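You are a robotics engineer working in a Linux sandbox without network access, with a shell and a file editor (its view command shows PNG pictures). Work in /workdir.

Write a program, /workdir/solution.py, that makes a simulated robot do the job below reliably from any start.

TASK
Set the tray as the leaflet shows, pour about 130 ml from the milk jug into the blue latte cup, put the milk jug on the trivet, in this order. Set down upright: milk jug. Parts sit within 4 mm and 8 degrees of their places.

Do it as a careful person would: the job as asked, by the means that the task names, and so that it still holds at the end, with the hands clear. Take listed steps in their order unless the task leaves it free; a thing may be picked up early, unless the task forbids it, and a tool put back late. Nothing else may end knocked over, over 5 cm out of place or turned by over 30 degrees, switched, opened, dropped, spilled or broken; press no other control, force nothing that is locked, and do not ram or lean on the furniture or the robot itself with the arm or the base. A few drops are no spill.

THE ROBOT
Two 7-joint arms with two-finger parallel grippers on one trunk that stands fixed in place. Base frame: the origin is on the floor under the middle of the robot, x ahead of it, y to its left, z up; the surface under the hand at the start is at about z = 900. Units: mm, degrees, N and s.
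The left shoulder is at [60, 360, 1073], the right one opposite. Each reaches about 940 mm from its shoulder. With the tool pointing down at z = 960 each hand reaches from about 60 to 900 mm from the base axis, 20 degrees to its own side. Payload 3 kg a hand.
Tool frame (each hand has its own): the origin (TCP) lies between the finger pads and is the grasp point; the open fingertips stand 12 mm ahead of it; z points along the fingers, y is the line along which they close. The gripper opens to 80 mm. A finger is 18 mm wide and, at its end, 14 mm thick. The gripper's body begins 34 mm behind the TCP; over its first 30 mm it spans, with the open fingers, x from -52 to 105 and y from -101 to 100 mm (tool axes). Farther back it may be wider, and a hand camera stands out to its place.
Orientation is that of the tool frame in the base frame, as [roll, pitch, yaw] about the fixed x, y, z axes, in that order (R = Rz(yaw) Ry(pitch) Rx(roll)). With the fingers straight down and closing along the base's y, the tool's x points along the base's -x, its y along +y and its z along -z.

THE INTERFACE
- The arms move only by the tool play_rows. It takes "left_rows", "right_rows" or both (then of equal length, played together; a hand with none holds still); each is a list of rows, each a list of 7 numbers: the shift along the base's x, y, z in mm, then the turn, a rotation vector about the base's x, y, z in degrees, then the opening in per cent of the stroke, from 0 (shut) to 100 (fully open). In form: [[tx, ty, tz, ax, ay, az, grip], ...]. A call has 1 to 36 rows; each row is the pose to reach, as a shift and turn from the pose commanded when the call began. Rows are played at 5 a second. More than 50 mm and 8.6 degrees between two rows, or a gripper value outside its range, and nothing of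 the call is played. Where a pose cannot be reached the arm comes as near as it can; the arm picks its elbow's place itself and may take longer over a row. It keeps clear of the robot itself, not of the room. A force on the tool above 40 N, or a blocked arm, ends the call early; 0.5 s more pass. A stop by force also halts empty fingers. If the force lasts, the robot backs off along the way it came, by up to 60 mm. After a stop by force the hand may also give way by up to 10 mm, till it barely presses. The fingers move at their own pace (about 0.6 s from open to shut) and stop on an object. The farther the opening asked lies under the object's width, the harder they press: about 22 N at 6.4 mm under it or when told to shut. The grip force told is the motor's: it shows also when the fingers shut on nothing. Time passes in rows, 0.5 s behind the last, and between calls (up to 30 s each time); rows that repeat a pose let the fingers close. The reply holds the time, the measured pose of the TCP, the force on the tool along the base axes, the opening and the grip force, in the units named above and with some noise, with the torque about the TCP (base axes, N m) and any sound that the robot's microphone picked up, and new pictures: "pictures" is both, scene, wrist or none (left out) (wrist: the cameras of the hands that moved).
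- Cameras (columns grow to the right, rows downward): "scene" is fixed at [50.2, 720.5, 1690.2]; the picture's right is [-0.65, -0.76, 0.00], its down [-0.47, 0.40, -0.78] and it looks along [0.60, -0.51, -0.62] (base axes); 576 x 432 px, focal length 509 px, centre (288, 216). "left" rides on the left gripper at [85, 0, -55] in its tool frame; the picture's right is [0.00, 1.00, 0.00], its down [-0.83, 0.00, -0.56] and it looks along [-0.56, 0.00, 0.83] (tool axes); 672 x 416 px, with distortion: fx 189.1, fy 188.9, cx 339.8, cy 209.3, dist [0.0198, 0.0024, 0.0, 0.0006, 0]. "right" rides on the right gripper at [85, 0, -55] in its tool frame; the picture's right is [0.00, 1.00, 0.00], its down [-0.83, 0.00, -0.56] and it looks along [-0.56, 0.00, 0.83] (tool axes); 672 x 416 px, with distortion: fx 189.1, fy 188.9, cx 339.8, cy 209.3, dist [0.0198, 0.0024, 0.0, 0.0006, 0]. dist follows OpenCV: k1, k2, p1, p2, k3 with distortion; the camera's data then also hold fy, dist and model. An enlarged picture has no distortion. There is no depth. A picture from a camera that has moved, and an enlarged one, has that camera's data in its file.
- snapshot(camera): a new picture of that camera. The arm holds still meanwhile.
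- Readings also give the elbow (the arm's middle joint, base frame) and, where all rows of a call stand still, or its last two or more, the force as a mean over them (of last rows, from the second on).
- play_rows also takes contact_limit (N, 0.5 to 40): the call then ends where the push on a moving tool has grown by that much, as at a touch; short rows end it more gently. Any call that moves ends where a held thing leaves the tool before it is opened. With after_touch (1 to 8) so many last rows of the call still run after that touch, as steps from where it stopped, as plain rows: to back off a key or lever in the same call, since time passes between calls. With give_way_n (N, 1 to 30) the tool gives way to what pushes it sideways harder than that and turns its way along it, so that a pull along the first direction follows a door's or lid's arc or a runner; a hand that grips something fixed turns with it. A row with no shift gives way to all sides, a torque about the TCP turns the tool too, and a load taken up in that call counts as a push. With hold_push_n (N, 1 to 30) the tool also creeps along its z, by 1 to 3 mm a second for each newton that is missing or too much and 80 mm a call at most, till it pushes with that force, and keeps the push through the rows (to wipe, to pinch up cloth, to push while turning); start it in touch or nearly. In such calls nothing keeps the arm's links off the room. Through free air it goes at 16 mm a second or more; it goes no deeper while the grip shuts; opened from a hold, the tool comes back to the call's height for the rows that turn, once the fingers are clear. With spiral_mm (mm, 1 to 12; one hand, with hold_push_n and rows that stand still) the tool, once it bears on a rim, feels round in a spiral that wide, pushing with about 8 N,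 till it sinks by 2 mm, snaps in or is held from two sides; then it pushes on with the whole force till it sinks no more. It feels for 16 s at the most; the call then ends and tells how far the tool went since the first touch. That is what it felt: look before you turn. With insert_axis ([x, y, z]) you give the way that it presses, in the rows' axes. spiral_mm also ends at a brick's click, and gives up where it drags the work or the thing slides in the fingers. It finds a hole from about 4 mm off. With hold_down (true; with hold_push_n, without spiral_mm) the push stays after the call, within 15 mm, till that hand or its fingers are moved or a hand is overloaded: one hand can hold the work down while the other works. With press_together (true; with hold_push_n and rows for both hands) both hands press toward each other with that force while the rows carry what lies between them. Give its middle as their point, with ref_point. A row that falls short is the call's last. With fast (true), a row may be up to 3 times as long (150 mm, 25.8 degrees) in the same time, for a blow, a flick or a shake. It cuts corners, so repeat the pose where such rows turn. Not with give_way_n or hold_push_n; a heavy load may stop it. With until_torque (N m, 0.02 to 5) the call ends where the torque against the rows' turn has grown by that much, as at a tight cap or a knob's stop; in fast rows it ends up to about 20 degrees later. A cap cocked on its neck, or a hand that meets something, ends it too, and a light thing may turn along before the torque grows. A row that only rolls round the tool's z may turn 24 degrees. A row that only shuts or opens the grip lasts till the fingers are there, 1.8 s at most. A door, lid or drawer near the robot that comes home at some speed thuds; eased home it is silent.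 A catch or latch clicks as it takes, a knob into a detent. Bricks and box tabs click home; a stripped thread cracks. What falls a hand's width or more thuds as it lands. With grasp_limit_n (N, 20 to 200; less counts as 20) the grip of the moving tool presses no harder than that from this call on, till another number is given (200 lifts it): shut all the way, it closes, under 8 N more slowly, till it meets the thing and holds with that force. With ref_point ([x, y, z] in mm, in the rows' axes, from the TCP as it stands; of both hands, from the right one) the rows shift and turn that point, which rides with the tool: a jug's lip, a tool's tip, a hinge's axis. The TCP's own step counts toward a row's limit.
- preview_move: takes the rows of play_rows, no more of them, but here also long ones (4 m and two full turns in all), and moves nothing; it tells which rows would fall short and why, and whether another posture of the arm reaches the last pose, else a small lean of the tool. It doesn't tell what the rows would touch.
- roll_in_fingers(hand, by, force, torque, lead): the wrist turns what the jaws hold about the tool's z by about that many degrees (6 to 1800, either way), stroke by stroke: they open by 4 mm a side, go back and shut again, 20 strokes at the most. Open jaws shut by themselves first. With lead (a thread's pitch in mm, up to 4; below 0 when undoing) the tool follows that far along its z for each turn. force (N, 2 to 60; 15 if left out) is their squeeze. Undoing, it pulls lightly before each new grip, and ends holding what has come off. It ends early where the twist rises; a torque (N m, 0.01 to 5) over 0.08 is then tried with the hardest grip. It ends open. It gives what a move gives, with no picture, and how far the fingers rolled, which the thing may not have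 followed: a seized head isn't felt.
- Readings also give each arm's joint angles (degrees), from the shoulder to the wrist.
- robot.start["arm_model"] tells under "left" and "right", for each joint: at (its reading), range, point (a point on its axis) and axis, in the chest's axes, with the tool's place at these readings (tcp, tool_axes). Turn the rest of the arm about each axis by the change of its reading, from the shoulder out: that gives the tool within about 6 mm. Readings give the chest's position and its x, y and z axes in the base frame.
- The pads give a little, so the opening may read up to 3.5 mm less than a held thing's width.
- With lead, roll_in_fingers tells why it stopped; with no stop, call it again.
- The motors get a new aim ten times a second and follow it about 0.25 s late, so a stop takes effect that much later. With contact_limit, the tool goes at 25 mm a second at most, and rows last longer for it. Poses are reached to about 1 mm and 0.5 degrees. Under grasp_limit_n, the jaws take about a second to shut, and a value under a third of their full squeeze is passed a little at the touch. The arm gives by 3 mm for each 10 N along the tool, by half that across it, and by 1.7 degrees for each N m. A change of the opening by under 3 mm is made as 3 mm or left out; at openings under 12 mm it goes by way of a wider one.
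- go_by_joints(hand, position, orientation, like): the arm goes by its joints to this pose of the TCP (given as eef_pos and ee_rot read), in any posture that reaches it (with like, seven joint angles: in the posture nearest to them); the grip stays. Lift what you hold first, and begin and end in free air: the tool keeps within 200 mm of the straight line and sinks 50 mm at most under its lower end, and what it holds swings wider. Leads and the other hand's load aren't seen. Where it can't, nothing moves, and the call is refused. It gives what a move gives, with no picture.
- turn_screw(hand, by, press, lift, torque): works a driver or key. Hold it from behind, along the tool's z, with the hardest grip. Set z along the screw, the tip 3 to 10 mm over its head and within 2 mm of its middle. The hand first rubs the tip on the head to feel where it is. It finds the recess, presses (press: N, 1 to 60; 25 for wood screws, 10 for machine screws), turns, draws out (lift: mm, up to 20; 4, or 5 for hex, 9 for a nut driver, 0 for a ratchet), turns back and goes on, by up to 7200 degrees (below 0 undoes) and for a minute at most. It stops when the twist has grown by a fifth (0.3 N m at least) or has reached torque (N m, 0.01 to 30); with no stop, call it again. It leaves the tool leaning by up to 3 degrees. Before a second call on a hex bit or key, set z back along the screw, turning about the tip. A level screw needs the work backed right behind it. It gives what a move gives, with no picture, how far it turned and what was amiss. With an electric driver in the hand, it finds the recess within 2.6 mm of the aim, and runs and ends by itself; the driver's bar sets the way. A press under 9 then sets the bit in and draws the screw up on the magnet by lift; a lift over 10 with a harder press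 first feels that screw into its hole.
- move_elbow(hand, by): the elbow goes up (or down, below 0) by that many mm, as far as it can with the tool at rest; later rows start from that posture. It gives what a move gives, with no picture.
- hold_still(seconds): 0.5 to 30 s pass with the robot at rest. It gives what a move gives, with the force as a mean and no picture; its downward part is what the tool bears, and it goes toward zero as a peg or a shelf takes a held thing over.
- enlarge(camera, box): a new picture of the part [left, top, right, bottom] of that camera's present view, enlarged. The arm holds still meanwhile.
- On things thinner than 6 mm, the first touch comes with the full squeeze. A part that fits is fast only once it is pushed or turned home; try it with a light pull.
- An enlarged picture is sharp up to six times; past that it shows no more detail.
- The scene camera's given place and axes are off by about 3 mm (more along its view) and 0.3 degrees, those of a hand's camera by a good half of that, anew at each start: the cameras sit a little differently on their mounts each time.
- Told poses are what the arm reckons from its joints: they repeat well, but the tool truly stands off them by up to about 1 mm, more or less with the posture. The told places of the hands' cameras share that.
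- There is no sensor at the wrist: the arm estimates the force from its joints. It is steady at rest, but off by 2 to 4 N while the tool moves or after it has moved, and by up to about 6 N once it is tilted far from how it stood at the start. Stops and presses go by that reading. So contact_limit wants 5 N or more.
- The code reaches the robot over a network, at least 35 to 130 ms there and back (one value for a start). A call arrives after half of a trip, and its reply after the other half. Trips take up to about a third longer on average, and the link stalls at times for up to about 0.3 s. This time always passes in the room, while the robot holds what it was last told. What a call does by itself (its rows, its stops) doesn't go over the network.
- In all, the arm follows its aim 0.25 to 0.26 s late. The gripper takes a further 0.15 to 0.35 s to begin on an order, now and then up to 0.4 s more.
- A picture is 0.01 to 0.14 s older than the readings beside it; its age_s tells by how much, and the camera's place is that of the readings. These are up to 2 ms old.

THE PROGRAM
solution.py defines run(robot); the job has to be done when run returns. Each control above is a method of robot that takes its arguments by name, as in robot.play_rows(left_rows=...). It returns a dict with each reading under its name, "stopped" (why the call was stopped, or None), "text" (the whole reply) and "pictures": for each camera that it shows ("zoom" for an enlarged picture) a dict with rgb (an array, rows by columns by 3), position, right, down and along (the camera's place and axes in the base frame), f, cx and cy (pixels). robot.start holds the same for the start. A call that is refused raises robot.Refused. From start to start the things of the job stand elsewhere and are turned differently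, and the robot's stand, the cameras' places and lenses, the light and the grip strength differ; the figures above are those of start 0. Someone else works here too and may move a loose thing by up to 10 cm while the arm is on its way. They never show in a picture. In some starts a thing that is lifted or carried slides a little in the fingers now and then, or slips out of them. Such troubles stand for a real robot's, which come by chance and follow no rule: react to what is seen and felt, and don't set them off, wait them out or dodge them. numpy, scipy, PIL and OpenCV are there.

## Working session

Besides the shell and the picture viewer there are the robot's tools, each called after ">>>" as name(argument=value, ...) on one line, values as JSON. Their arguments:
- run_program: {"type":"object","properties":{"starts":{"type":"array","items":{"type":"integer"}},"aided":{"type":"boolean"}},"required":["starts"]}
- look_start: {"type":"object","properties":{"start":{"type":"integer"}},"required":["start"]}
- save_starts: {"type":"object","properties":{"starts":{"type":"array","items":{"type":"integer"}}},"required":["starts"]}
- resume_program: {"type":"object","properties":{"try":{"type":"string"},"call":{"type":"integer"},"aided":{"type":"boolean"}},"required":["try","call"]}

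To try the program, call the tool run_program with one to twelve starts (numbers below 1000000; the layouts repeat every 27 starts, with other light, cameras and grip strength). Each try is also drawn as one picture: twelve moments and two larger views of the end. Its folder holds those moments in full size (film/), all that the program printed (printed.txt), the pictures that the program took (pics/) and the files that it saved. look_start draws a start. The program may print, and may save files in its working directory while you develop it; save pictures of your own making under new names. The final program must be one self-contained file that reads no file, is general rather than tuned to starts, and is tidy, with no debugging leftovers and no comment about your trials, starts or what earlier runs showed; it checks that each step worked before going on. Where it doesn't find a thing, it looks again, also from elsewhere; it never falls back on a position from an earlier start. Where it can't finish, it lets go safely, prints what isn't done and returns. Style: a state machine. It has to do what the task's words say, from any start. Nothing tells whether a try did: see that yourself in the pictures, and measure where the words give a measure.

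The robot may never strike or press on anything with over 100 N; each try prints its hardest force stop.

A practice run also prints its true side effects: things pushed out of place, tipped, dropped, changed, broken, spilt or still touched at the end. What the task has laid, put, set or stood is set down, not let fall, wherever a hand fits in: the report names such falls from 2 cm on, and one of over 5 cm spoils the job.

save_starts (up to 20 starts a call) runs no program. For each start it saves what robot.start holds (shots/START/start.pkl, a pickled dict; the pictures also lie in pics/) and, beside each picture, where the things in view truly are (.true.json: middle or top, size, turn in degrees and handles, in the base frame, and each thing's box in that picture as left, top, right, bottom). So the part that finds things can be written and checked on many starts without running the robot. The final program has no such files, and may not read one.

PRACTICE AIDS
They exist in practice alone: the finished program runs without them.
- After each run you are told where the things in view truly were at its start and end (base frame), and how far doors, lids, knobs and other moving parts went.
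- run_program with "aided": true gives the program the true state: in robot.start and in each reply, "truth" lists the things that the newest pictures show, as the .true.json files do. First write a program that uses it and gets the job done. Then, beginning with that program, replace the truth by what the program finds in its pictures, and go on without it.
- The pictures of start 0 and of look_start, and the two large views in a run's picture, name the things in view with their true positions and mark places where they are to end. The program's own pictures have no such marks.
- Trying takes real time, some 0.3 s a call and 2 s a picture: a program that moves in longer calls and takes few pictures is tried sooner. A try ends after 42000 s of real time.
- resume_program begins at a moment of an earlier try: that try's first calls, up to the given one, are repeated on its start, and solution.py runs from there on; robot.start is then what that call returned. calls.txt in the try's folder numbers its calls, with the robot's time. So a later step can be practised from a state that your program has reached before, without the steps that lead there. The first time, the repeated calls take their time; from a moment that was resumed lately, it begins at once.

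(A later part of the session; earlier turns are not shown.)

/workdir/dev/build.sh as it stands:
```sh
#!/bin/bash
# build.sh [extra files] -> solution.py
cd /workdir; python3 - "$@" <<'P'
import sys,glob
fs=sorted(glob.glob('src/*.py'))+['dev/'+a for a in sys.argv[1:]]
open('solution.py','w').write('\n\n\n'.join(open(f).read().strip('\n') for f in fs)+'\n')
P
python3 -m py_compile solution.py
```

```bash
cd /workdir && cat src/70_errands* src/80_pour*
```

```text
# ---------------------------------------------------------------- moving things

GENTLE_GRIP, FIRM_GRIP = 20, 200


class Errand:
    """Takes a thing from where it is to its place. A grasp is the pose of the tool in the thing's frame."""

    stops = (45, 15)                # how far short of the grasp the hand stops to look
    rise = 25                       # how high the thing is lifted, and hovers over its place
    sink = 0.5                      # how far below its place it is lowered, if it touches nothing
    pace = 0.8
    is_bulky = False                # whether it takes both cameras to tell how the thing lies in the hand
    leeway = (3.0, 3.5, 5.0, 5.0)   # as Room.offset, for the thing to count as in its place

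    def __init__(self, name, scout, grasps, dislike, opening, widths):
        self.name, self.scout, self.room = name, scout, scout.room
        self.grasps, self.dislike, self.opening, self.widths = grasps, dislike, opening, widths
        self.base, _, period = PLACES.get(name, (None, None, 360))
        self.ground = TRAY if self.base in PLACES else self.base
        self.spins = np.arange(0.0, 360, period or 20)
        self.arm = self.grasp = self.spin = self.origin = self.lifted = None
        self.engaged = self.helped = False

    # The poses of the tool. Those at the pick and at the landing also take stacks of grasps.

    def resting_pose(self):
        """The thing's pose, stood upright where its slant is no more than the pictures' noise."""
        pose, middle = self.room.pose(self.name), LOOKS[self.name].middle
        return upright(pose @ frame(middle)) @ frame(-middle) if tilt_of(pose) < 8 else pose

    def targets(self, spins):
        return self.room.goal(self.name) @ rz(spins)

    def pick(self, pose, grasp):
        return pose @ grasp

    def lift(self, pose, grasp):
        return [shift(z=self.rise) @ pose @ grasp]

    def landing(self, target, grasp):
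        """As low as the fingers can go without meeting what the thing goes on."""
        lowest = apply(target @ grasp, hand_skin(self.widths[1]))[..., 2].min(-1)
        return shift(z=np.maximum(self.room.top(self.base) + 1 - lowest, 0)) @ target @ grasp

    def hover(self, target, grasp):
        return shift(z=self.rise) @ self.landing(target, grasp)

    def grip(self):
        """The grasp as it has turned out."""
        return inverse(self.arm.in_hand)

    # Planning

    def load(self):
        return [self.name, *self.room.riders(self.name)]

    def awkwardness(self, tools, opening):
        """Grows as the hand comes close to things and as its camera sinks; infinite where it doesn't fit."""
        skin = apply(tools, hand_skin(opening))
        gap, lowest = clearance(self.room.solids(self.load())[1:], skin), skin[..., 2].min(-1)
        cost = (0.6 / (1 + np.abs(gap)) + 0.4 * np.maximum(BOARD_TOP + 1.5 - lowest, 0)
                + 1.5 * np.maximum(-tools[:, 2, 0], 0))
        return np.where((gap > 0) & (lowest > COUNTER_TOP + 1), cost, np.inf)

    def options(self, arm, dislike):
        """The arm's best grasps, each with its cost and the target that suits it best."""
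        rate, targets = arm.kinematics.rate, self.targets(self.spins)
        picks = self.pick(self.resting_pose(), self.grasps)
        costs = dislike + self.awkwardness(picks, self.opening)
        costs = costs + 0.5 * self.awkwardness(picks @ shift(z=-self.stops[0]), self.opening)
        free = cheapest(costs, 400)
        if len(free) == 0:
            return []
        strain, joints = rate(arm.joints, picks[free])
        costs = costs[free] + strain
        best = cheapest(costs, 900 // len(targets))
        if len(best) == 0:
            return []
        which, target = [g.astype(int) for g in grid(best, range(len(targets)))]
        grasps = self.grasps[free[which]]
        landings = self.landing(targets[target], grasps)
        costs = costs[which] + self.awkwardness(landings, self.widths[1] + 8)
        costs = (costs + rate(joints[which], landings, inverse(grasps))[0]).reshape(len(best), -1)
        return [(costs[i].min(), arm, self.grasps[free[best[i]]], targets[np.argmin(costs[i])])
                for i in cheapest(costs.min(1), 30)]

    def is_feasible(self, arm, grasp, target):
        """Whether there are free ways to the thing and on to its place."""
        pose = self.resting_pose()
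        pick, lift = self.pick(pose, grasp), self.lift(pose, grasp)
        stance = Stance(arm.kinematics, arm.joints, arm.pose, self.opening)
        way = stance.route(pick @ shift(z=-self.stops[0]), self.room.solids())
        if way is None:
            return False
        joints, strain = stance.along([*way, pick, *lift])
        loaded = Stance(arm.kinematics, joints[-1], lift[-1], self.widths[1], self.name, inverse(grasp))
        way = loaded.route(self.hover(target, grasp), self.room.solids(self.load())) if np.isfinite(strain) else None
        return way is not None and np.isfinite(loaded.along([*way, self.landing(target, grasp)])[1])

    def arms(self):
        return self.room.arms

    def plan(self, setbacks):
        """Chooses the arm and the grasp; after setbacks, not the same again. Returns whether there is one."""
        dislike = self.dislike + 0.15 * setbacks * np.random.default_rng(setbacks).random(len(self.grasps))
        options = [option for arm in self.arms() for option in self.options(arm, dislike)]
        for _, arm, grasp, target in sorted(options, key=lambda option: option[0]):
            if self.is_feasible(arm, grasp, target):
                self.arm, self.grasp = arm, grasp
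                return True
        return False

    # Doing

    def make_room(self):
        self.helped = False
        self.room.park(self.room.other(self.arm))

    def call_helper(self):
        """Brings up the other hand, so that its camera looks on."""
        if not self.helped:
            self.helped = True
            self.scout.station(place_of(self.room.goal(self.name)), 150, vec(VIEWPOINTS[0][0]))

    def look_at(self, name):
        return self.scout.track(name, self.room.arms if self.helped else [self.arm])

    def watch(self, name, expected):
        """Returns whether a thing shows; raises if it has moved, unless it was missed there before and yet found."""
        seen = self.look_at(name)
        if seen is False and not self.scout.letdowns_at(name, expected):
            raise Lost(name)
        if not near(self.room.pose(name), expected, 14, 25):
            raise Moved(name)
        return bool(seen)

    def free_pick(self):
        """The pick by the newest look at the thing, provided that the hand still fits in there."""
        pick = self.pick(self.resting_pose(), self.grasp)
        if clearance(self.room.solids(self.load())[1:], apply(pick, hand_skin(self.opening))) < -2:
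            raise Trouble(f"the {self.name} leaves no room for that grasp")
        return pick

    def approach(self):
        """Brings the open hand up to the thing, looking at it on the way."""
        arm, planned = self.arm, self.resting_pose()
        arm.asked_opening = self.opening
        way = arm.stance.route(self.pick(planned, self.grasp) @ shift(z=-self.stops[0]), self.room.obstacles(arm))
        if way is None:
            raise Trouble(f"there is no way to the {self.name}")
        far = np.flatnonzero(length(place_of(way) - place_of(way[-1])) > 90)
        if len(far):
            arm.follow(way[:far[-1] + 1])
            self.watch(self.name, planned)
            way = way[far[-1] + 1:]
        arm.follow(way, 0.7)
        seen = self.watch(self.name, planned)
        for stop in self.stops[1:]:
            pick, self.engaged = self.free_pick(), True
            arm.settle_at(pick @ shift(z=-stop))
            seen |= self.watch(self.name, planned)
        if not seen:
            raise Lost(self.name)

    def close(self):
        arm, pick = self.arm, self.free_pick()
        self.engaged = True
        arm.settle_at(pick @ shift(z=-self.stops[-1]))
        arm.follow(pick, 0.4, touch=8)
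        if not near(arm.pose, pick, 3, 4):
            raise Trouble(f"the fingers met something beside the {self.name}")
        arm.set_opening(0, 5, grasp_limit_n=GENTLE_GRIP if self.name in (BISCUIT, SUGAR) else FIRM_GRIP)
        if not self.feels_held():
            raise Lost(self.name)
        arm.held, arm.in_hand = self.name, inverse(arm.pose) @ pick @ inverse(self.grasp)

    def take(self):
        self.origin = self.resting_pose()
        self.close()
        self.arm.follow(self.lift(self.origin, self.grasp), self.pace / 3)
        self.lifted, self.engaged = self.arm.pose, False
        self.make_sure()

    def feels_held(self):
        return self.widths[0] <= self.arm.opening <= self.widths[1]

    def holds(self):
        """Whether the thing is in the fingers; notes how it lies there. A thin one has to be seen."""
        if not self.feels_held():
            return False
        seen = self.look_at(self.name)
        planned, actual = [vec(length(p[:2]), p[2]) for p in (place_of(self.grasp), place_of(self.grip()))]
        return self.widths[0] > 0 or bool(seen and length(actual - planned) < 14)

    def make_sure(self):
        if not self.holds():
            raise Trouble(f"the {self.name} is not in the fingers")

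    def carry(self):
        """Brings the thing over its place."""
        arm, grip, targets = self.arm, self.grip(), self.targets(self.spins)
        landings = self.landing(targets, grip)
        costs = np.minimum(self.awkwardness(landings, self.widths[1] + 8), 10)
        for i in cheapest(costs + arm.kinematics.rate(arm.joints, landings, arm.in_hand)[0], 5):
            if self.room.move(arm, [self.hover(targets[i], grip)], self.pace):
                self.spin = self.spins[i]
                return
        raise Trouble(f"there is no way to the place of the {self.name}")

    def aim(self):
        """Looks at the load and at its place, and lines them up."""
        expected = {name: self.room.pose(name) for name in (self.ground, self.base)}
        if self.is_bulky:
            self.call_helper()
        for _ in range(3):
            if not any([self.watch(name, pose) for name, pose in expected.items()]) and not self.helped:
                self.call_helper()
                continue
            self.make_sure()
            hover = self.hover(self.targets(self.spin), self.grip())
            if near(self.arm.pose, hover, 7, 7):
                return
            self.arm.settle_at(hover, self.pace / 2)

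    def lower(self):
        """Lowers the thing into its place. Returns whether it got all the way down."""
        landing = self.landing(self.targets(self.spin), self.grip())
        self.arm.settle_at(shift(z=10) @ landing, self.pace / 2)
        self.arm.follow(shift(z=-self.sink) @ landing, 0.25, touch=6)
        return place_of(self.arm.pose)[2] < place_of(landing)[2] + 3

    def set_down(self):
        for tries_left in (2, 1, 0):
            self.aim()
            self.engaged = True
            if self.lower() or not tries_left:
                break
            self.arm.follow(shift(z=self.rise) @ self.arm.pose, self.pace / 2)
            self.engaged = False
            self.call_helper()
        self.release(self.targets(self.spin))

    def open_fingers(self):
        self.arm.set_opening(max(self.arm.opening + 10, min(self.opening, 20)), 3)

    def release(self, pose):
        """Opens the hand and draws it back, leaving the thing at that pose."""
        if self.arm.held:
            self.arm.held, self.arm.in_hand, self.room.poses[self.name] = None, EMPTY, pose
        if self.arm.asked_opening == 0:
            self.open_fingers()
        if self.engaged:
            self.engaged = False
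            self.arm.follow(self.arm.pose @ shift(z=-self.stops[0]), 0.4)

    def withdraw(self):
        """Takes the load back over the place that it came from."""
        if self.lifted is not None:
            self.make_room()
            self.room.move(self.arm, [self.hover(self.origin, self.grip()), self.lifted], self.pace)

    def put_back(self):
        """Sets the load down where it came from, or failing that where it is."""
        self.withdraw()
        height = apply(self.arm.pose, self.arm.stance.skin)[:, 2].min() - COUNTER_TOP
        self.engaged = True
        self.arm.follow(shift(z=-height - 2) @ self.arm.pose, 0.25, touch=6)
        self.release(self.room.pose(self.name))

    def is_in_place(self, lenience=1.0):
        return bool((self.room.offset(self.name) <= lenience * vec(self.leeway)).all())

    def check(self):
        """Looks whether the thing sits in its place; if in doubt, once more from above."""
        if all(self.look_at(name) for name in (self.ground, self.name)) and self.is_in_place():
            return True
        self.scout.review([self.ground, self.name])
        return self.is_in_place()


def across(heights, spins, leans, back=FINGERTIP, x=0.0):
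    """Grasps from above that span a thing, and how much each is to be avoided."""
    z, spin, lean = grid(heights, spins, leans)
    return shift(x, 0, z) @ hand_axes(spin, lean) @ shift(z=-back), np.abs(lean) / 100 + np.abs(z - heights[0]) / 12


class BiscuitErrand(Errand):
    """The biscuit settles in its dish by itself, and its dome tells little of its tilt."""

    leeway = (5.0, 6.0, 0.0, 25.0)


class SugarErrand(Errand):
    def grip(self):
        """The pads turn the lump square to themselves."""
        grasp = inverse(self.arm.in_hand)
        return rz(-wrapped(bearing(grasp[:3, 1]), 90)) @ grasp


class SaucerErrand(Errand):
    """The saucer is too wide to span, so it is pinched by its sloping rim.

    The hand can't lie as flat as that slope near the counter. It wedges the rim between its fingers, tips the saucer
    up on the far edge of its foot, and sets it down the same way.
    """

    stops = (45, 20)
    pace, is_bulky = 0.6, True
    SLOPE = 73

    def __init__(self, scout):
        spin, roll = grid(ALL_ROUND, (90, -90))
        super().__init__(SAUCER, scout, rz(spin) @ shift(-70, 0, 19.5) @ hand_axes(0, self.SLOPE, roll), 0, 20, (0, 12))

    def tipped(self, pose, grasp, tip, hand_tilt, forward=0.0):
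        """The tool's pose with the saucer tipped by that angle, and the rim wedged as far as the hand's tilt needs."""
        spin = rz(bearing(-place_of(grasp)))
        grasp = inverse(spin) @ grasp
        wedge = max(0, self.SLOPE - hand_tilt - tip)
        gape = 13 * np.sin(np.radians(wedge)) + 3 * np.cos(np.radians(wedge)) - 3
        upward = np.sign(grasp[..., 2:3, 1]) * grasp[..., :3, 1]
        wedged = about(at(grasp, z=13) + 1.5 * upward, ry(wedge)) @ frame(-gape / 2 * upward) @ grasp
        return pose @ spin @ shift(x=forward) @ about((30, 0, 0), ry(tip)) @ wedged

    def pick(self, pose, grasp):
        return self.tipped(pose, grasp, 0, 26)

    def lift(self, pose, grasp):
        path = [self.tipped(pose, grasp, *step) for step in ((7, 33), (14, 40), (22, 46))]
        return path + [shift(z=self.rise) @ path[-1]]

    def landing(self, target, grasp):
        return shift(z=0.5) @ self.tipped(target, grasp, 5, 32, 0.5)

    def hover(self, target, grasp):
        return shift(z=self.rise + 10) @ self.tipped(target, grasp, 22, 51)

    def grip(self):
        """The grasp without the saucer's sag, which goes as soon as it touches down."""
        grasp = inverse(self.arm.in_hand)
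        axis = unit(np.cross(grasp[:3, 2], UP))
        return about(at(grasp, z=10), turn(axis * (self.SLOPE - tilt_of(grasp @ EMPTY)))) @ grasp

    def lower(self):
        """The foot's far edge goes into the recess first and slides on to its wall."""
        target, grip = self.targets(self.spin), self.grip()
        self.arm.settle_at(shift(z=10) @ self.tipped(target, grip, 20, 48, -3), 0.3)
        path = [shift(z=0.5) @ self.tipped(target, grip, *step) for step in ((17, 46, -3), (11, 40, 0))]
        self.arm.follow(path + [self.landing(target, grip)], 0.15)
        return True

    def open_fingers(self):
        for opening in (14, 19, 24):
            self.arm.set_opening(opening)

    def plan(self, setbacks):
        return not self.room.riders(SAUCER) and super().plan(setbacks)


class CupErrand(Errand):
    """The cup would sag on its handle, so it is pinched by its rim."""

    stops = (32,)
    rise, sink, pace, is_bulky = 20, 3.0, 0.5, True

    def __init__(self, scout):
        spin, lean, roll = grid(range(35, 330, 10), (0, 12, -12, 24, -24, 36, -36), (0, 180))
        grasps = rz(spin) @ shift(47.2, 0, 58) @ ry(10) @ hand_axes(90, lean, roll) @ shift(z=-PAD_MIDDLE)
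        super().__init__(CUP, scout, grasps, np.abs(lean) / 100, 26, (1, 10))


class JugErrand(Errand):
    """The right hand pinches the jug's flat handle from the side, so that it can pour by rolling."""

    stops = (45, 28)
    rise, sink, pace = 20, 3.0, 0.45
    leeway = (9.0, 5.0, 0.0, 6.0)
    HANDLE_BEARING = 182.0

    def __init__(self, scout):
        grasps = shift(75, 0, 87) @ hand_axes(-90, vec([88]), 180) @ shift(z=-9)
        super().__init__(JUG, scout, grasps, 0, 16, (1.5, 8))

    @classmethod
    def is_ready(cls, room, to_pour=True):
        return abs(wrapped(yaw_of(room.pose(JUG)) - cls.HANDLE_BEARING)) < (15 if to_pour else 40)

    def arms(self):
        return self.room.arms[1:]

    def look_at(self, name):
        """The jug hides the trivet from its own hand. The helper's errors are the same for both, and cancel."""
        return self.scout.track(name, [self.room.other(self.arm) if self.helped else self.arm])

    def approach(self):
        """A high elbow leaves the wrist the most room to roll."""
        super().approach()
        self.arm.raise_elbow()
        self.watch(JUG, self.room.pose(JUG))

    def open_fingers(self):
        """The inner finger sinks, so that it doesn't drag the handle along by its top."""
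        super().open_fingers()
        self.arm.follow(shift(z=-10) @ self.arm.pose, 0.25)


class Shifting(Errand):
    """Makes a thing ready for a later step, without lifting it."""

    stops = (35,)

    def lift(self, pose, grasp):
        return glide(pose, self.targets(self.spins)[0], 12) @ grasp

    def landing(self, target, grasp):
        return target @ grasp

    def hover(self, target, grasp):
        return target @ grasp

    def set_down(self):
        self.release(self.room.pose(self.name))


class JugTurning(Shifting):
    """Turns the jug where it stands, by the top of its handle, till the right hand can take it."""

    def __init__(self, scout):
        lean, roll = grid((-20, 0, 20, 40), (0, 180))
        grasps = shift(64, 0, 101) @ hand_axes(180, lean, roll) @ shift(z=-PAD_MIDDLE)
        super().__init__(JUG, scout, grasps, np.abs(lean) / 200, 40, (13, 22))
        self.spins = vec([JugErrand.HANDLE_BEARING])

    def targets(self, spins):
        return frame(place_of(self.room.pose(JUG))) @ rz(spins)

    def take(self):
        self.close()

    def carry(self):
        self.arm.follow(self.lift(self.room.pose(JUG), self.grip()), 0.5)

    def check(self):
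        return self.watch(JUG, self.room.pose(JUG)) and JugErrand.is_ready(self.room)


class TrivetSliding(Shifting):
    """On crumbs the trivet rocks and wanders. The fingertips draw it off them, far enough to shed those that it
    drags along, and part of the way back."""

    OUT, BACK, PRESS = 76.0, 32.0, 2.5

    def __init__(self, scout, crumbs):
        x, lean, spin, roll = grid((0, -34), (0, 15, 30, 42, 54), range(0, 360, 30), (0, 180))
        grasps = shift(x, 0, 8 + 9 * np.sin(np.radians(lean))) @ hand_axes(spin, lean, roll) @ shift(z=-FINGERTIP)
        is_low = apply(grasps, HAND_BODY)[..., 2].min(1) < 20
        super().__init__(TRIVET, scout, grasps, np.where(is_low, np.inf, lean / 100 - x / 200), 24, (24, 24))
        self.crumbs, self.way = crumbs, None

    def plan(self, setbacks):
        """Tries the ways that lead from the crumbs, first those with room for the trivet and not out of reach."""
        turns = np.arange(-48, 49, 12)
        ways = place_of(rz(self.crumbs + 180 + turns) @ shift(x=1))
        ends = place_of(self.room.poses[TRIVET]) + self.OUT * ways + 8 * UP
        lack = np.maximum(60 - clearance(self.room.solids([TRIVET])[1:], ends[:, None]), 0)
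        for self.way in ways[np.argsort(np.abs(turns) + 2 * lack + 30 * np.maximum(ways[:, 0], 0))[:6]]:
            if super().plan(setbacks):
                return True
        return False

    def resting_pose(self):
        pose = upright(self.room.poses[TRIVET])
        return shift(z=COUNTER_TOP - pose[2, 3]) @ pose

    def targets(self, spins):
        return frame(self.OUT * self.way) @ self.resting_pose() @ rz(spins)

    def take(self):
        pick, self.engaged = self.free_pick(), True
        self.arm.settle_at(shift(z=10) @ pick)
        self.arm.follow(shift(z=-self.PRESS) @ pick, 0.15)

    def carry(self):
        shifts = frame(np.outer((self.OUT, self.OUT - self.BACK), self.way))
        self.arm.follow(shifts @ self.arm.pose, 0.15)
        self.room.poses[TRIVET] = shifts[-1] @ self.resting_pose()

    def check(self):
        expected = self.room.pose(TRIVET)
        self.scout.review([TRIVET])
        return near(self.room.pose(TRIVET), expected, 12, 180)


def errand_for(name, scout):
    if name == SAUCER:
        return SaucerErrand(scout)
    if name == CUP:
        return CupErrand(scout)
    if name == JUG:
        return JugErrand(scout)
    leans = (0, 12, -12, 24, -24, 36, -36)
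    grasps, opening, widths = {
        BISCUIT_DISH: (across((22, 25), ALL_ROUND, leans, PAD_MIDDLE), 72, (52, 60)),
        SUGAR_DISH: (across((19, 22), ALL_ROUND, leans, PAD_MIDDLE), 62, (42, 50)),
        BISCUIT: (across((3, 4.5, 6), range(0, 360, 5), (*leans, 48, -48)), 48, (29, 36)),
        SUGAR: (across((9, 12), range(0, 360, 90), leans), 30, (11, 18)),
        SPOON: (across((2, 4), (0, 180), leans[:3], x=3), 26, (5, 12)),
    }[name]
    return {BISCUIT: BiscuitErrand, SUGAR: SugarErrand}.get(name, Errand)(name, scout, *grasps, opening, widths)
# ---------------------------------------------------------------- pouring

MILK = 130.0
SPOUT = vec(-57.5, 0, 108)
WATCH_FROM = [(-20, 200, 330), (-90, 220, 300), (30, 150, 380)]


def cup_radius(height):
    return 35.1 + 0.176 * height


def cup_volume(height):
    """Millilitres up to that height, from an arbitrary mark."""
    return np.pi * cup_radius(height) ** 3 / (3 * 0.176) / 1000


def drink_level(view, cup, blinds, highest):
    """The height in the cup at which the drink meets the dark wall, and how clearly that shows."""
    heights, ring = np.arange(12, highest, 0.25), oval(1.0)[:-1:2]

    def rings(outward):
        flat = (cup_radius(heights) + outward)[:, None, None] * ring
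        return np.concatenate([flat, np.broadcast_to(heights[:, None, None], flat.shape[:2] + (1,))], -1)

    points, eye = rings(0), apply(inverse(cup), view.eye[None])[0]
    at_rim = points + (eye - points) * (65 - points[..., 2:]) / (eye[2] - points[..., 2:])
    seen = (length(at_rim[..., :2]) < 44) & view.shows(apply(cup, points), blinds)
    inner, outer = [view.colours(view.project(apply(cup, rings(outward))), 0.7) for outward in (-0.6, 0.6)]
    step = (inner[..., 0] - outer[..., 0]) / (inner[..., 0] + outer[..., 0] + 0.15)
    clearness = (step * seen).sum(1) / np.maximum(seen.sum(1), 16)
    peak = np.argmax(clearness)
    weights = np.maximum(clearness - 0.7 * clearness[peak], 0) * (np.abs(heights - heights[peak]) < 2.5) + 1e-12
    return np.average(heights, weights=weights), clearness[peak]


def pouring(cup, heading, tilt):
    """Poses of the jug, tilted toward the heading with its spout low over the cup.

    It swings round to that heading while it is still dry, which spares the wrist at both ends of the tilt.
    """
    heading = heading + np.interp(tilt, (0, 40), (18, 0))
    forward = np.interp(tilt, (0, 20, 40, 55), (-56, -31, -17, -15))
    height = np.interp(tilt, (0, 20, 40, 55, 75), (140, 127, 105, 90, 86))
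    return frame(place_of(cup)) @ rz(heading) @ shift(forward, 0, height) @ rz(180) @ ry(-tilt) @ frame(-SPOUT)


class Pourer:
    """Pours with the right hand while the left hand's camera watches the drink rise."""

    FLOW = 9.0          # ml a second
    PER_DEGREE = 9.5    # ml that the jug gives for each degree
    LAG = 0.45          # seconds that the milk runs on after a picture, if the jug goes back at once
    DRY_TILT, FULL_TILT = 34.0, 77.0

    def __init__(self, scout):
        self.scout, self.room = scout, scout.room
        self.watcher, self.arm = scout.arms
        self.espresso = self.level = None
        self.milk, self.tilt, self.heading, self.posts = 0.0, self.DRY_TILT, 0.0, 0

    @property
    def is_done(self):
        return self.milk > 0.92 * MILK

    def post_watcher(self):
        cup = place_of(self.room.pose(CUP))
        eye, self.posts = cup + WATCH_FROM[self.posts % len(WATCH_FROM)], self.posts + 1
        if not self.scout.post(self.watcher, eye, square(cup + 50 * UP, 60)):
            raise Trouble("there is no place to watch the cup from")

    def measure(self, find_cup=False):
        """Reads how much milk is in the cup. Returns the time of the reading."""
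        views = self.scout.close_ups(CUP, self.room.pose(CUP), [self.watcher])
        if not views or find_cup and not self.scout.track(CUP, [self.watcher], views):
            raise Lost(CUP)
        highest = 62 if find_cup else min(self.level + 9, 62)
        level, clearness = drink_level(views[0], self.room.pose(CUP), self.scout.blinds(CUP), highest)
        if clearness < (0.08 if find_cup else 0.04):
            raise Trouble("the drink's level doesn't show")
        self.level, self.espresso = level, self.espresso or level
        self.milk = max(cup_volume(level) - cup_volume(self.espresso), 0)
        return self.arm.link.readings["time_s"]

    def tools(self, tilts, heading=None):
        heading = self.heading if heading is None else heading
        return pouring(self.room.pose(CUP), heading, vec(tilts)) @ inverse(self.arm.in_hand)

    def cost(self, heading):
        """What it takes to pour toward that heading. The last degrees of the tilt may be out of reach, at a price."""
        arm, solids, tilts = self.arm, self.room.solids([JUG, CUP]), np.arange(0, 73, 4)
        path = self.tools(tilts, heading)
        cost, joints = arm.kinematics.rate(arm.joints, path[:1], arm.in_hand)
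        stance = Stance(arm.kinematics, joints[0], path[0], arm.opening, JUG, arm.in_hand)
        if clearance(solids, apply(path, stance.skin)).min() < 0:
            return np.inf
        history = stance.along(path)[0]
        strain = np.minimum(arm.kinematics.strain(history), np.where(tilts > 60, 4, np.inf))
        return cost[0] + strain.max() + strain.mean() + stance.crowding(path, history, solids)

    def come_up(self):
        """Brings the jug beside the cup and tilts it as far as it stays dry."""
        self.measure(find_cup=True)
        headings = np.arange(-40.0, 30, 5)
        for self.heading in headings[cheapest(vec([self.cost(heading) for heading in headings]), 3)]:
            if self.room.move(self.arm, self.tools([0]), 0.45):
                return
        raise Trouble("there is no way to pour")

    def pour(self):
        """Tilts on so that the milk runs evenly, and back just before there is enough. Ripples are smoothed out."""
        arm = self.arm
        self.tilt = max(self.DRY_TILT, self.tilt - 10)
        try:
            arm.follow(self.tools(np.linspace(0, self.tilt, 12)), 0.4)
            then = self.measure(find_cup=True)
            milk, flow, hold = self.milk, 0.0, 0.0
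            while self.tilt < self.FULL_TILT:
                step = np.clip(1.3 * flow / self.PER_DEGREE + 0.2 * (self.FLOW - flow), 0, 2)
                self.tilt += step
                if arm.play(self.tools([self.tilt - step / 2, self.tilt])):
                    raise Stopped("the pouring arm was stopped")
                now = self.measure()
                cycle, then = now - then, now
                surprise = self.milk - milk - flow * cycle
                milk, flow = milk + flow * cycle + 0.6 * surprise, max(flow + 0.2 * surprise / cycle, 0)
                hold = (MILK - milk) / max(flow, 2) - self.LAG
                if hold < cycle:
                    break
            onward = np.arange(np.clip(round(5 * hold), 0, 8) + 1) * 0.2 * flow / self.PER_DEGREE
            arm.play(self.tools(self.tilt + np.concatenate([onward[1:], onward[-1] - (6, 13, 19, 23)])))
        finally:
            tilt = tilt_of(self.room.pose(JUG))
            arm.follow(self.tools(np.linspace(tilt, 0, 12)), 0.45)
        self.measure(find_cup=True)
```

```bash
cd /workdir && cat dev/y0.py && bash dev/build.sh y0.py && cp -r src src_ctx9a
```

```text
# dev overlay: logs pictures, truth and errors to files; the logic stays unaided
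import pickle,time,traceback
np.set_printoptions(precision=1,suppress=True,linewidth=200)
SIZE_Z={TRAY:16,TRIVET:8,SAUCER:21,BISCUIT_DISH:22,SUGAR_DISH:19,BISCUIT:19,SUGAR:16,SPOON:8,CUP:65,JUG:110}
OFFX={CUP:17.5,JUG:11.3}
SHORT={TRAY:'tray',TRIVET:'trivet',SAUCER:'saucer',BISCUIT_DISH:'green',SUGAR_DISH:'blue',BISCUIT:'biscuit',SUGAR:'lump',SPOON:'spoon',CUP:'cup',JUG:'jug',MACHINE:'machine'}
class D: log=[]; T={}; n=0; tag=''; lines=[]; link=None; job=None; scores=[]; states=[]; trace=[]
def say(*a): D.lines.append(f"{D.n:3d} {D.link.readings['time_s']:6.1f} "+' '.join(str(x) for x in a))
_call=Link.call
def _note(r):
    tr=r.get('truth')
    for t in (tr['things'] if isinstance(tr,dict) else tr or []):
        old=D.T.get(t['name']); D.T[t['name']]=t
        if old and t['name'] in SHORT and D.job and not D.job.room.holder(t['name']) and not (D.job.errand and D.job.errand.name==t['name'] and D.job.errand.lifted is not None) and length(vec(old['centre'])-t['centre'])>2.5: say('  TRUTH MOVED',SHORT[t['name']],old['centre'],t['centre'],'yaw',old['yaw'],t['yaw'],'tilt',t['tilt'])
def call(s,name,**a):
    D.link=s; r=_call(s,name,**a); D.n+=1; _note(r)
    D.trace.append(dict(n=D.n,name=name,args={k:(v[-1],len(v)) if k.endswith('_rows') else v for k,v in a.items()},state={k:v for k,v in s.readings.items() if k not in('pictures','truth','text','arm_model')},T={k:(t['centre'],t['yaw'],t['tilt']) for k,t in D.T.items() if k in SHORT},text=r.get('text','')[-300:] if r.get('stopped') or name=='move_elbow' else ''))
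    if r.get('stopped'): say('  stopped:',r['stopped'])
    if name=='enlarge':
        p=r['pictures']['zoom']; arm=[x for x in D.job.room.arms if x.side==a['camera']][0]
        D.log.append(dict(pic={**p,'rgb':None,'png':cv2.imencode('.png',p['rgb'])[1]},hand=a['camera'],tag=D.tag,truth=r.get('truth'),call=D.n,offset=arm.camera.offset,white=arm.camera.white,
            beliefs={n:D.job.room.pose(n) for n in D.job.room.poses},held=[x.held for x in D.job.room.arms],state={k:v for k,v in s.readings.items() if k not in('pictures','truth','text','arm_model')}))
    return r
Link.call=call
def err(name,P):
    t=D.T.get(name)
    if not t: return f'at {place_of(P)} tilt {tilt_of(P):.0f}'
    tt=t['tilt'] if name!=SUGAR else abs(wrapped(t['tilt'],90))
    return f"err {at(P,OFFX.get(name,0),0,SIZE_Z[name]/2)-vec(t['centre'])} tilt {tilt_of(P):.1f}/{tt:.0f}"+(f" yaw {wrapped(yaw_of(P)-t['yaw'],90 if name==SUGAR else 360):.1f}" if len(LOOKS[name].spins)>1 else '')
_bf=best_fit
def best_fit(*a,**k):
    r=_bf(*a,**k); D.scores+=[r[1],r[2]]; return r
_track=Scout.track
def track(s,name,arms,views=None):
    D.tag='track '+SHORT[name]; D.scores=[]; b=s.room.pose(name); r=_track(s,name,arms,views); P=s.room.pose(name); h=s.room.holder(name)
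    say(f'  #{len(D.log)-1} track',SHORT[name],''.join(a.side[0] for a in arms),r,'/'.join('%.2f'%x for x in D.scores),'moved %.1f'%length(place_of(P)-place_of(b)),err(name,P),f'held o={h.opening}' if h else ''); return r
Scout.track=track
_spot=Scout.spot; _cu=Scout.close_ups; _credit=Scout.credit; _search=search; _identify=identify
def spot(s,name,views,middle,half):
    global search,identify
    D.tag='spot '+SHORT[name]; t0=time.process_time(); txt=[]
    def good(P): t=D.T.get(name); return '' if not t else '*' if length(at(P,OFFX.get(name,0),0,SIZE_Z[name]/2)-vec(t['centre']))<6 else '!'
    def search(*a):
        global identify
        F=_search(*a); txt.extend('%.2f%s'%(m*s.credit(name,p),good(p)) for p,m in sorted(F,key=lambda f:-f[1]*s.credit(name,f[0]))[:4]); txt.append('|')
        def identify(*a): p,m=_identify(*a); txt.append('%.2f%s'%(m,good(p))); return p,m
        return F
    try: r=_spot(s,name,views,middle,half)
    finally: search,identify=_search,_identify
    say(f'  #{len(D.log)-1} spot',SHORT[name],r,*txt,err(name,s.room.poses[name]) if r else '','cpu %.1f'%(time.process_time()-t0)); D.tag='tile'; return r
Scout.spot=spot
_sm=Scout.spot_machine
def sm(s,g):
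    r=_sm(s,g); t=D.T.get('power button'); say('  machine',r,place_of(s.room.machine) if r else '',t and t['centre']); return r
Scout.spot_machine=sm
_cr=Scout.crumbs
def cr(s):
    r=_cr(s); say('  crumbs',r); return r
Scout.crumbs=cr
_dl=drink_level
def drink_level(*a):
    r=_dl(*a); p=D.job.pourer; say(f'  #{len(D.log)-1} level %.2f clear %.3f milk %.1f tilt %.1f'%(*r,cup_volume(r[0])-cup_volume(p.espresso or r[0]),tilt_of(D.job.room.pose(JUG))),'true tilt',D.T.get(JUG,{}).get('tilt'),'o',p.arm.opening); return r
_ip=Errand.is_in_place
def ip(s,l=1.0):
    r=_ip(s,l); txt=''
    if D.T:
        def tp(n): t=D.T[n]; return frame(t['centre'])@rz(t['yaw'])@shift(-OFFX.get(n,0),0,-SIZE_Z[n]/2)
        b,pl,per=PLACES[s.name]; G=frame(place_of(tp(b)))@rz(D.T[TRAY]['yaw'])@pl; E=inverse(G)@tp(s.name)
        txt=f"TRUE {place_of(E)} yaw {wrapped(yaw_of(E),per) if per else 0:.1f} tilt {D.T[s.name]['tilt']}"
    say('  placed',SHORT[s.name],r,s.room.offset(s.name),txt); return r
Errand.is_in_place=ip
def wrap(n):
    f=getattr(Service,n)
    def g(s,*a):
        e=s.errand; arm=e and e.arm; D.tag=n
        if n=='take_setback': say('SETBACK',a[0],'' if isinstance(a[0],Trouble) else 'BUG '+''.join(traceback.format_exception(a[0])))
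        elif n not in('plan','choose_step'): say(n,SHORT.get(s.step,s.step),*((arm.side,'o',arm.opening,'q',arm.joints.round().astype(int)) if arm else ()))
        if n=='approach': D.states.append((D.n,dict(poses=dict(s.room.poses),machine=s.room.machine,done=set(s.done),cams=[(a.camera.mount,a.camera.offset,a.camera.white) for a in s.room.arms])))
        return f(s,*a)
    setattr(Service,n,g)
for n in 'look_for_crumbs survey plan approach take pour carry set_down check inspect take_setback recover search finish'.split(): wrap(n)
def run(robot):
    _note(robot.start); D.job=job=Service(robot); D.link=job.room.arms[0].link; D.link.readings.setdefault('time_s',0)
    try: job.run()
    except Exception: say(traceback.format_exc()); raise
    finally:
        say('end cpu %.0f'%time.process_time()); open('dev.txt','w').write('\n'.join(D.lines)+'\n'); pickle.dump(D.log,open('log.pkl','wb')); pickle.dump(D.trace,open('trace.pkl','wb'))
```

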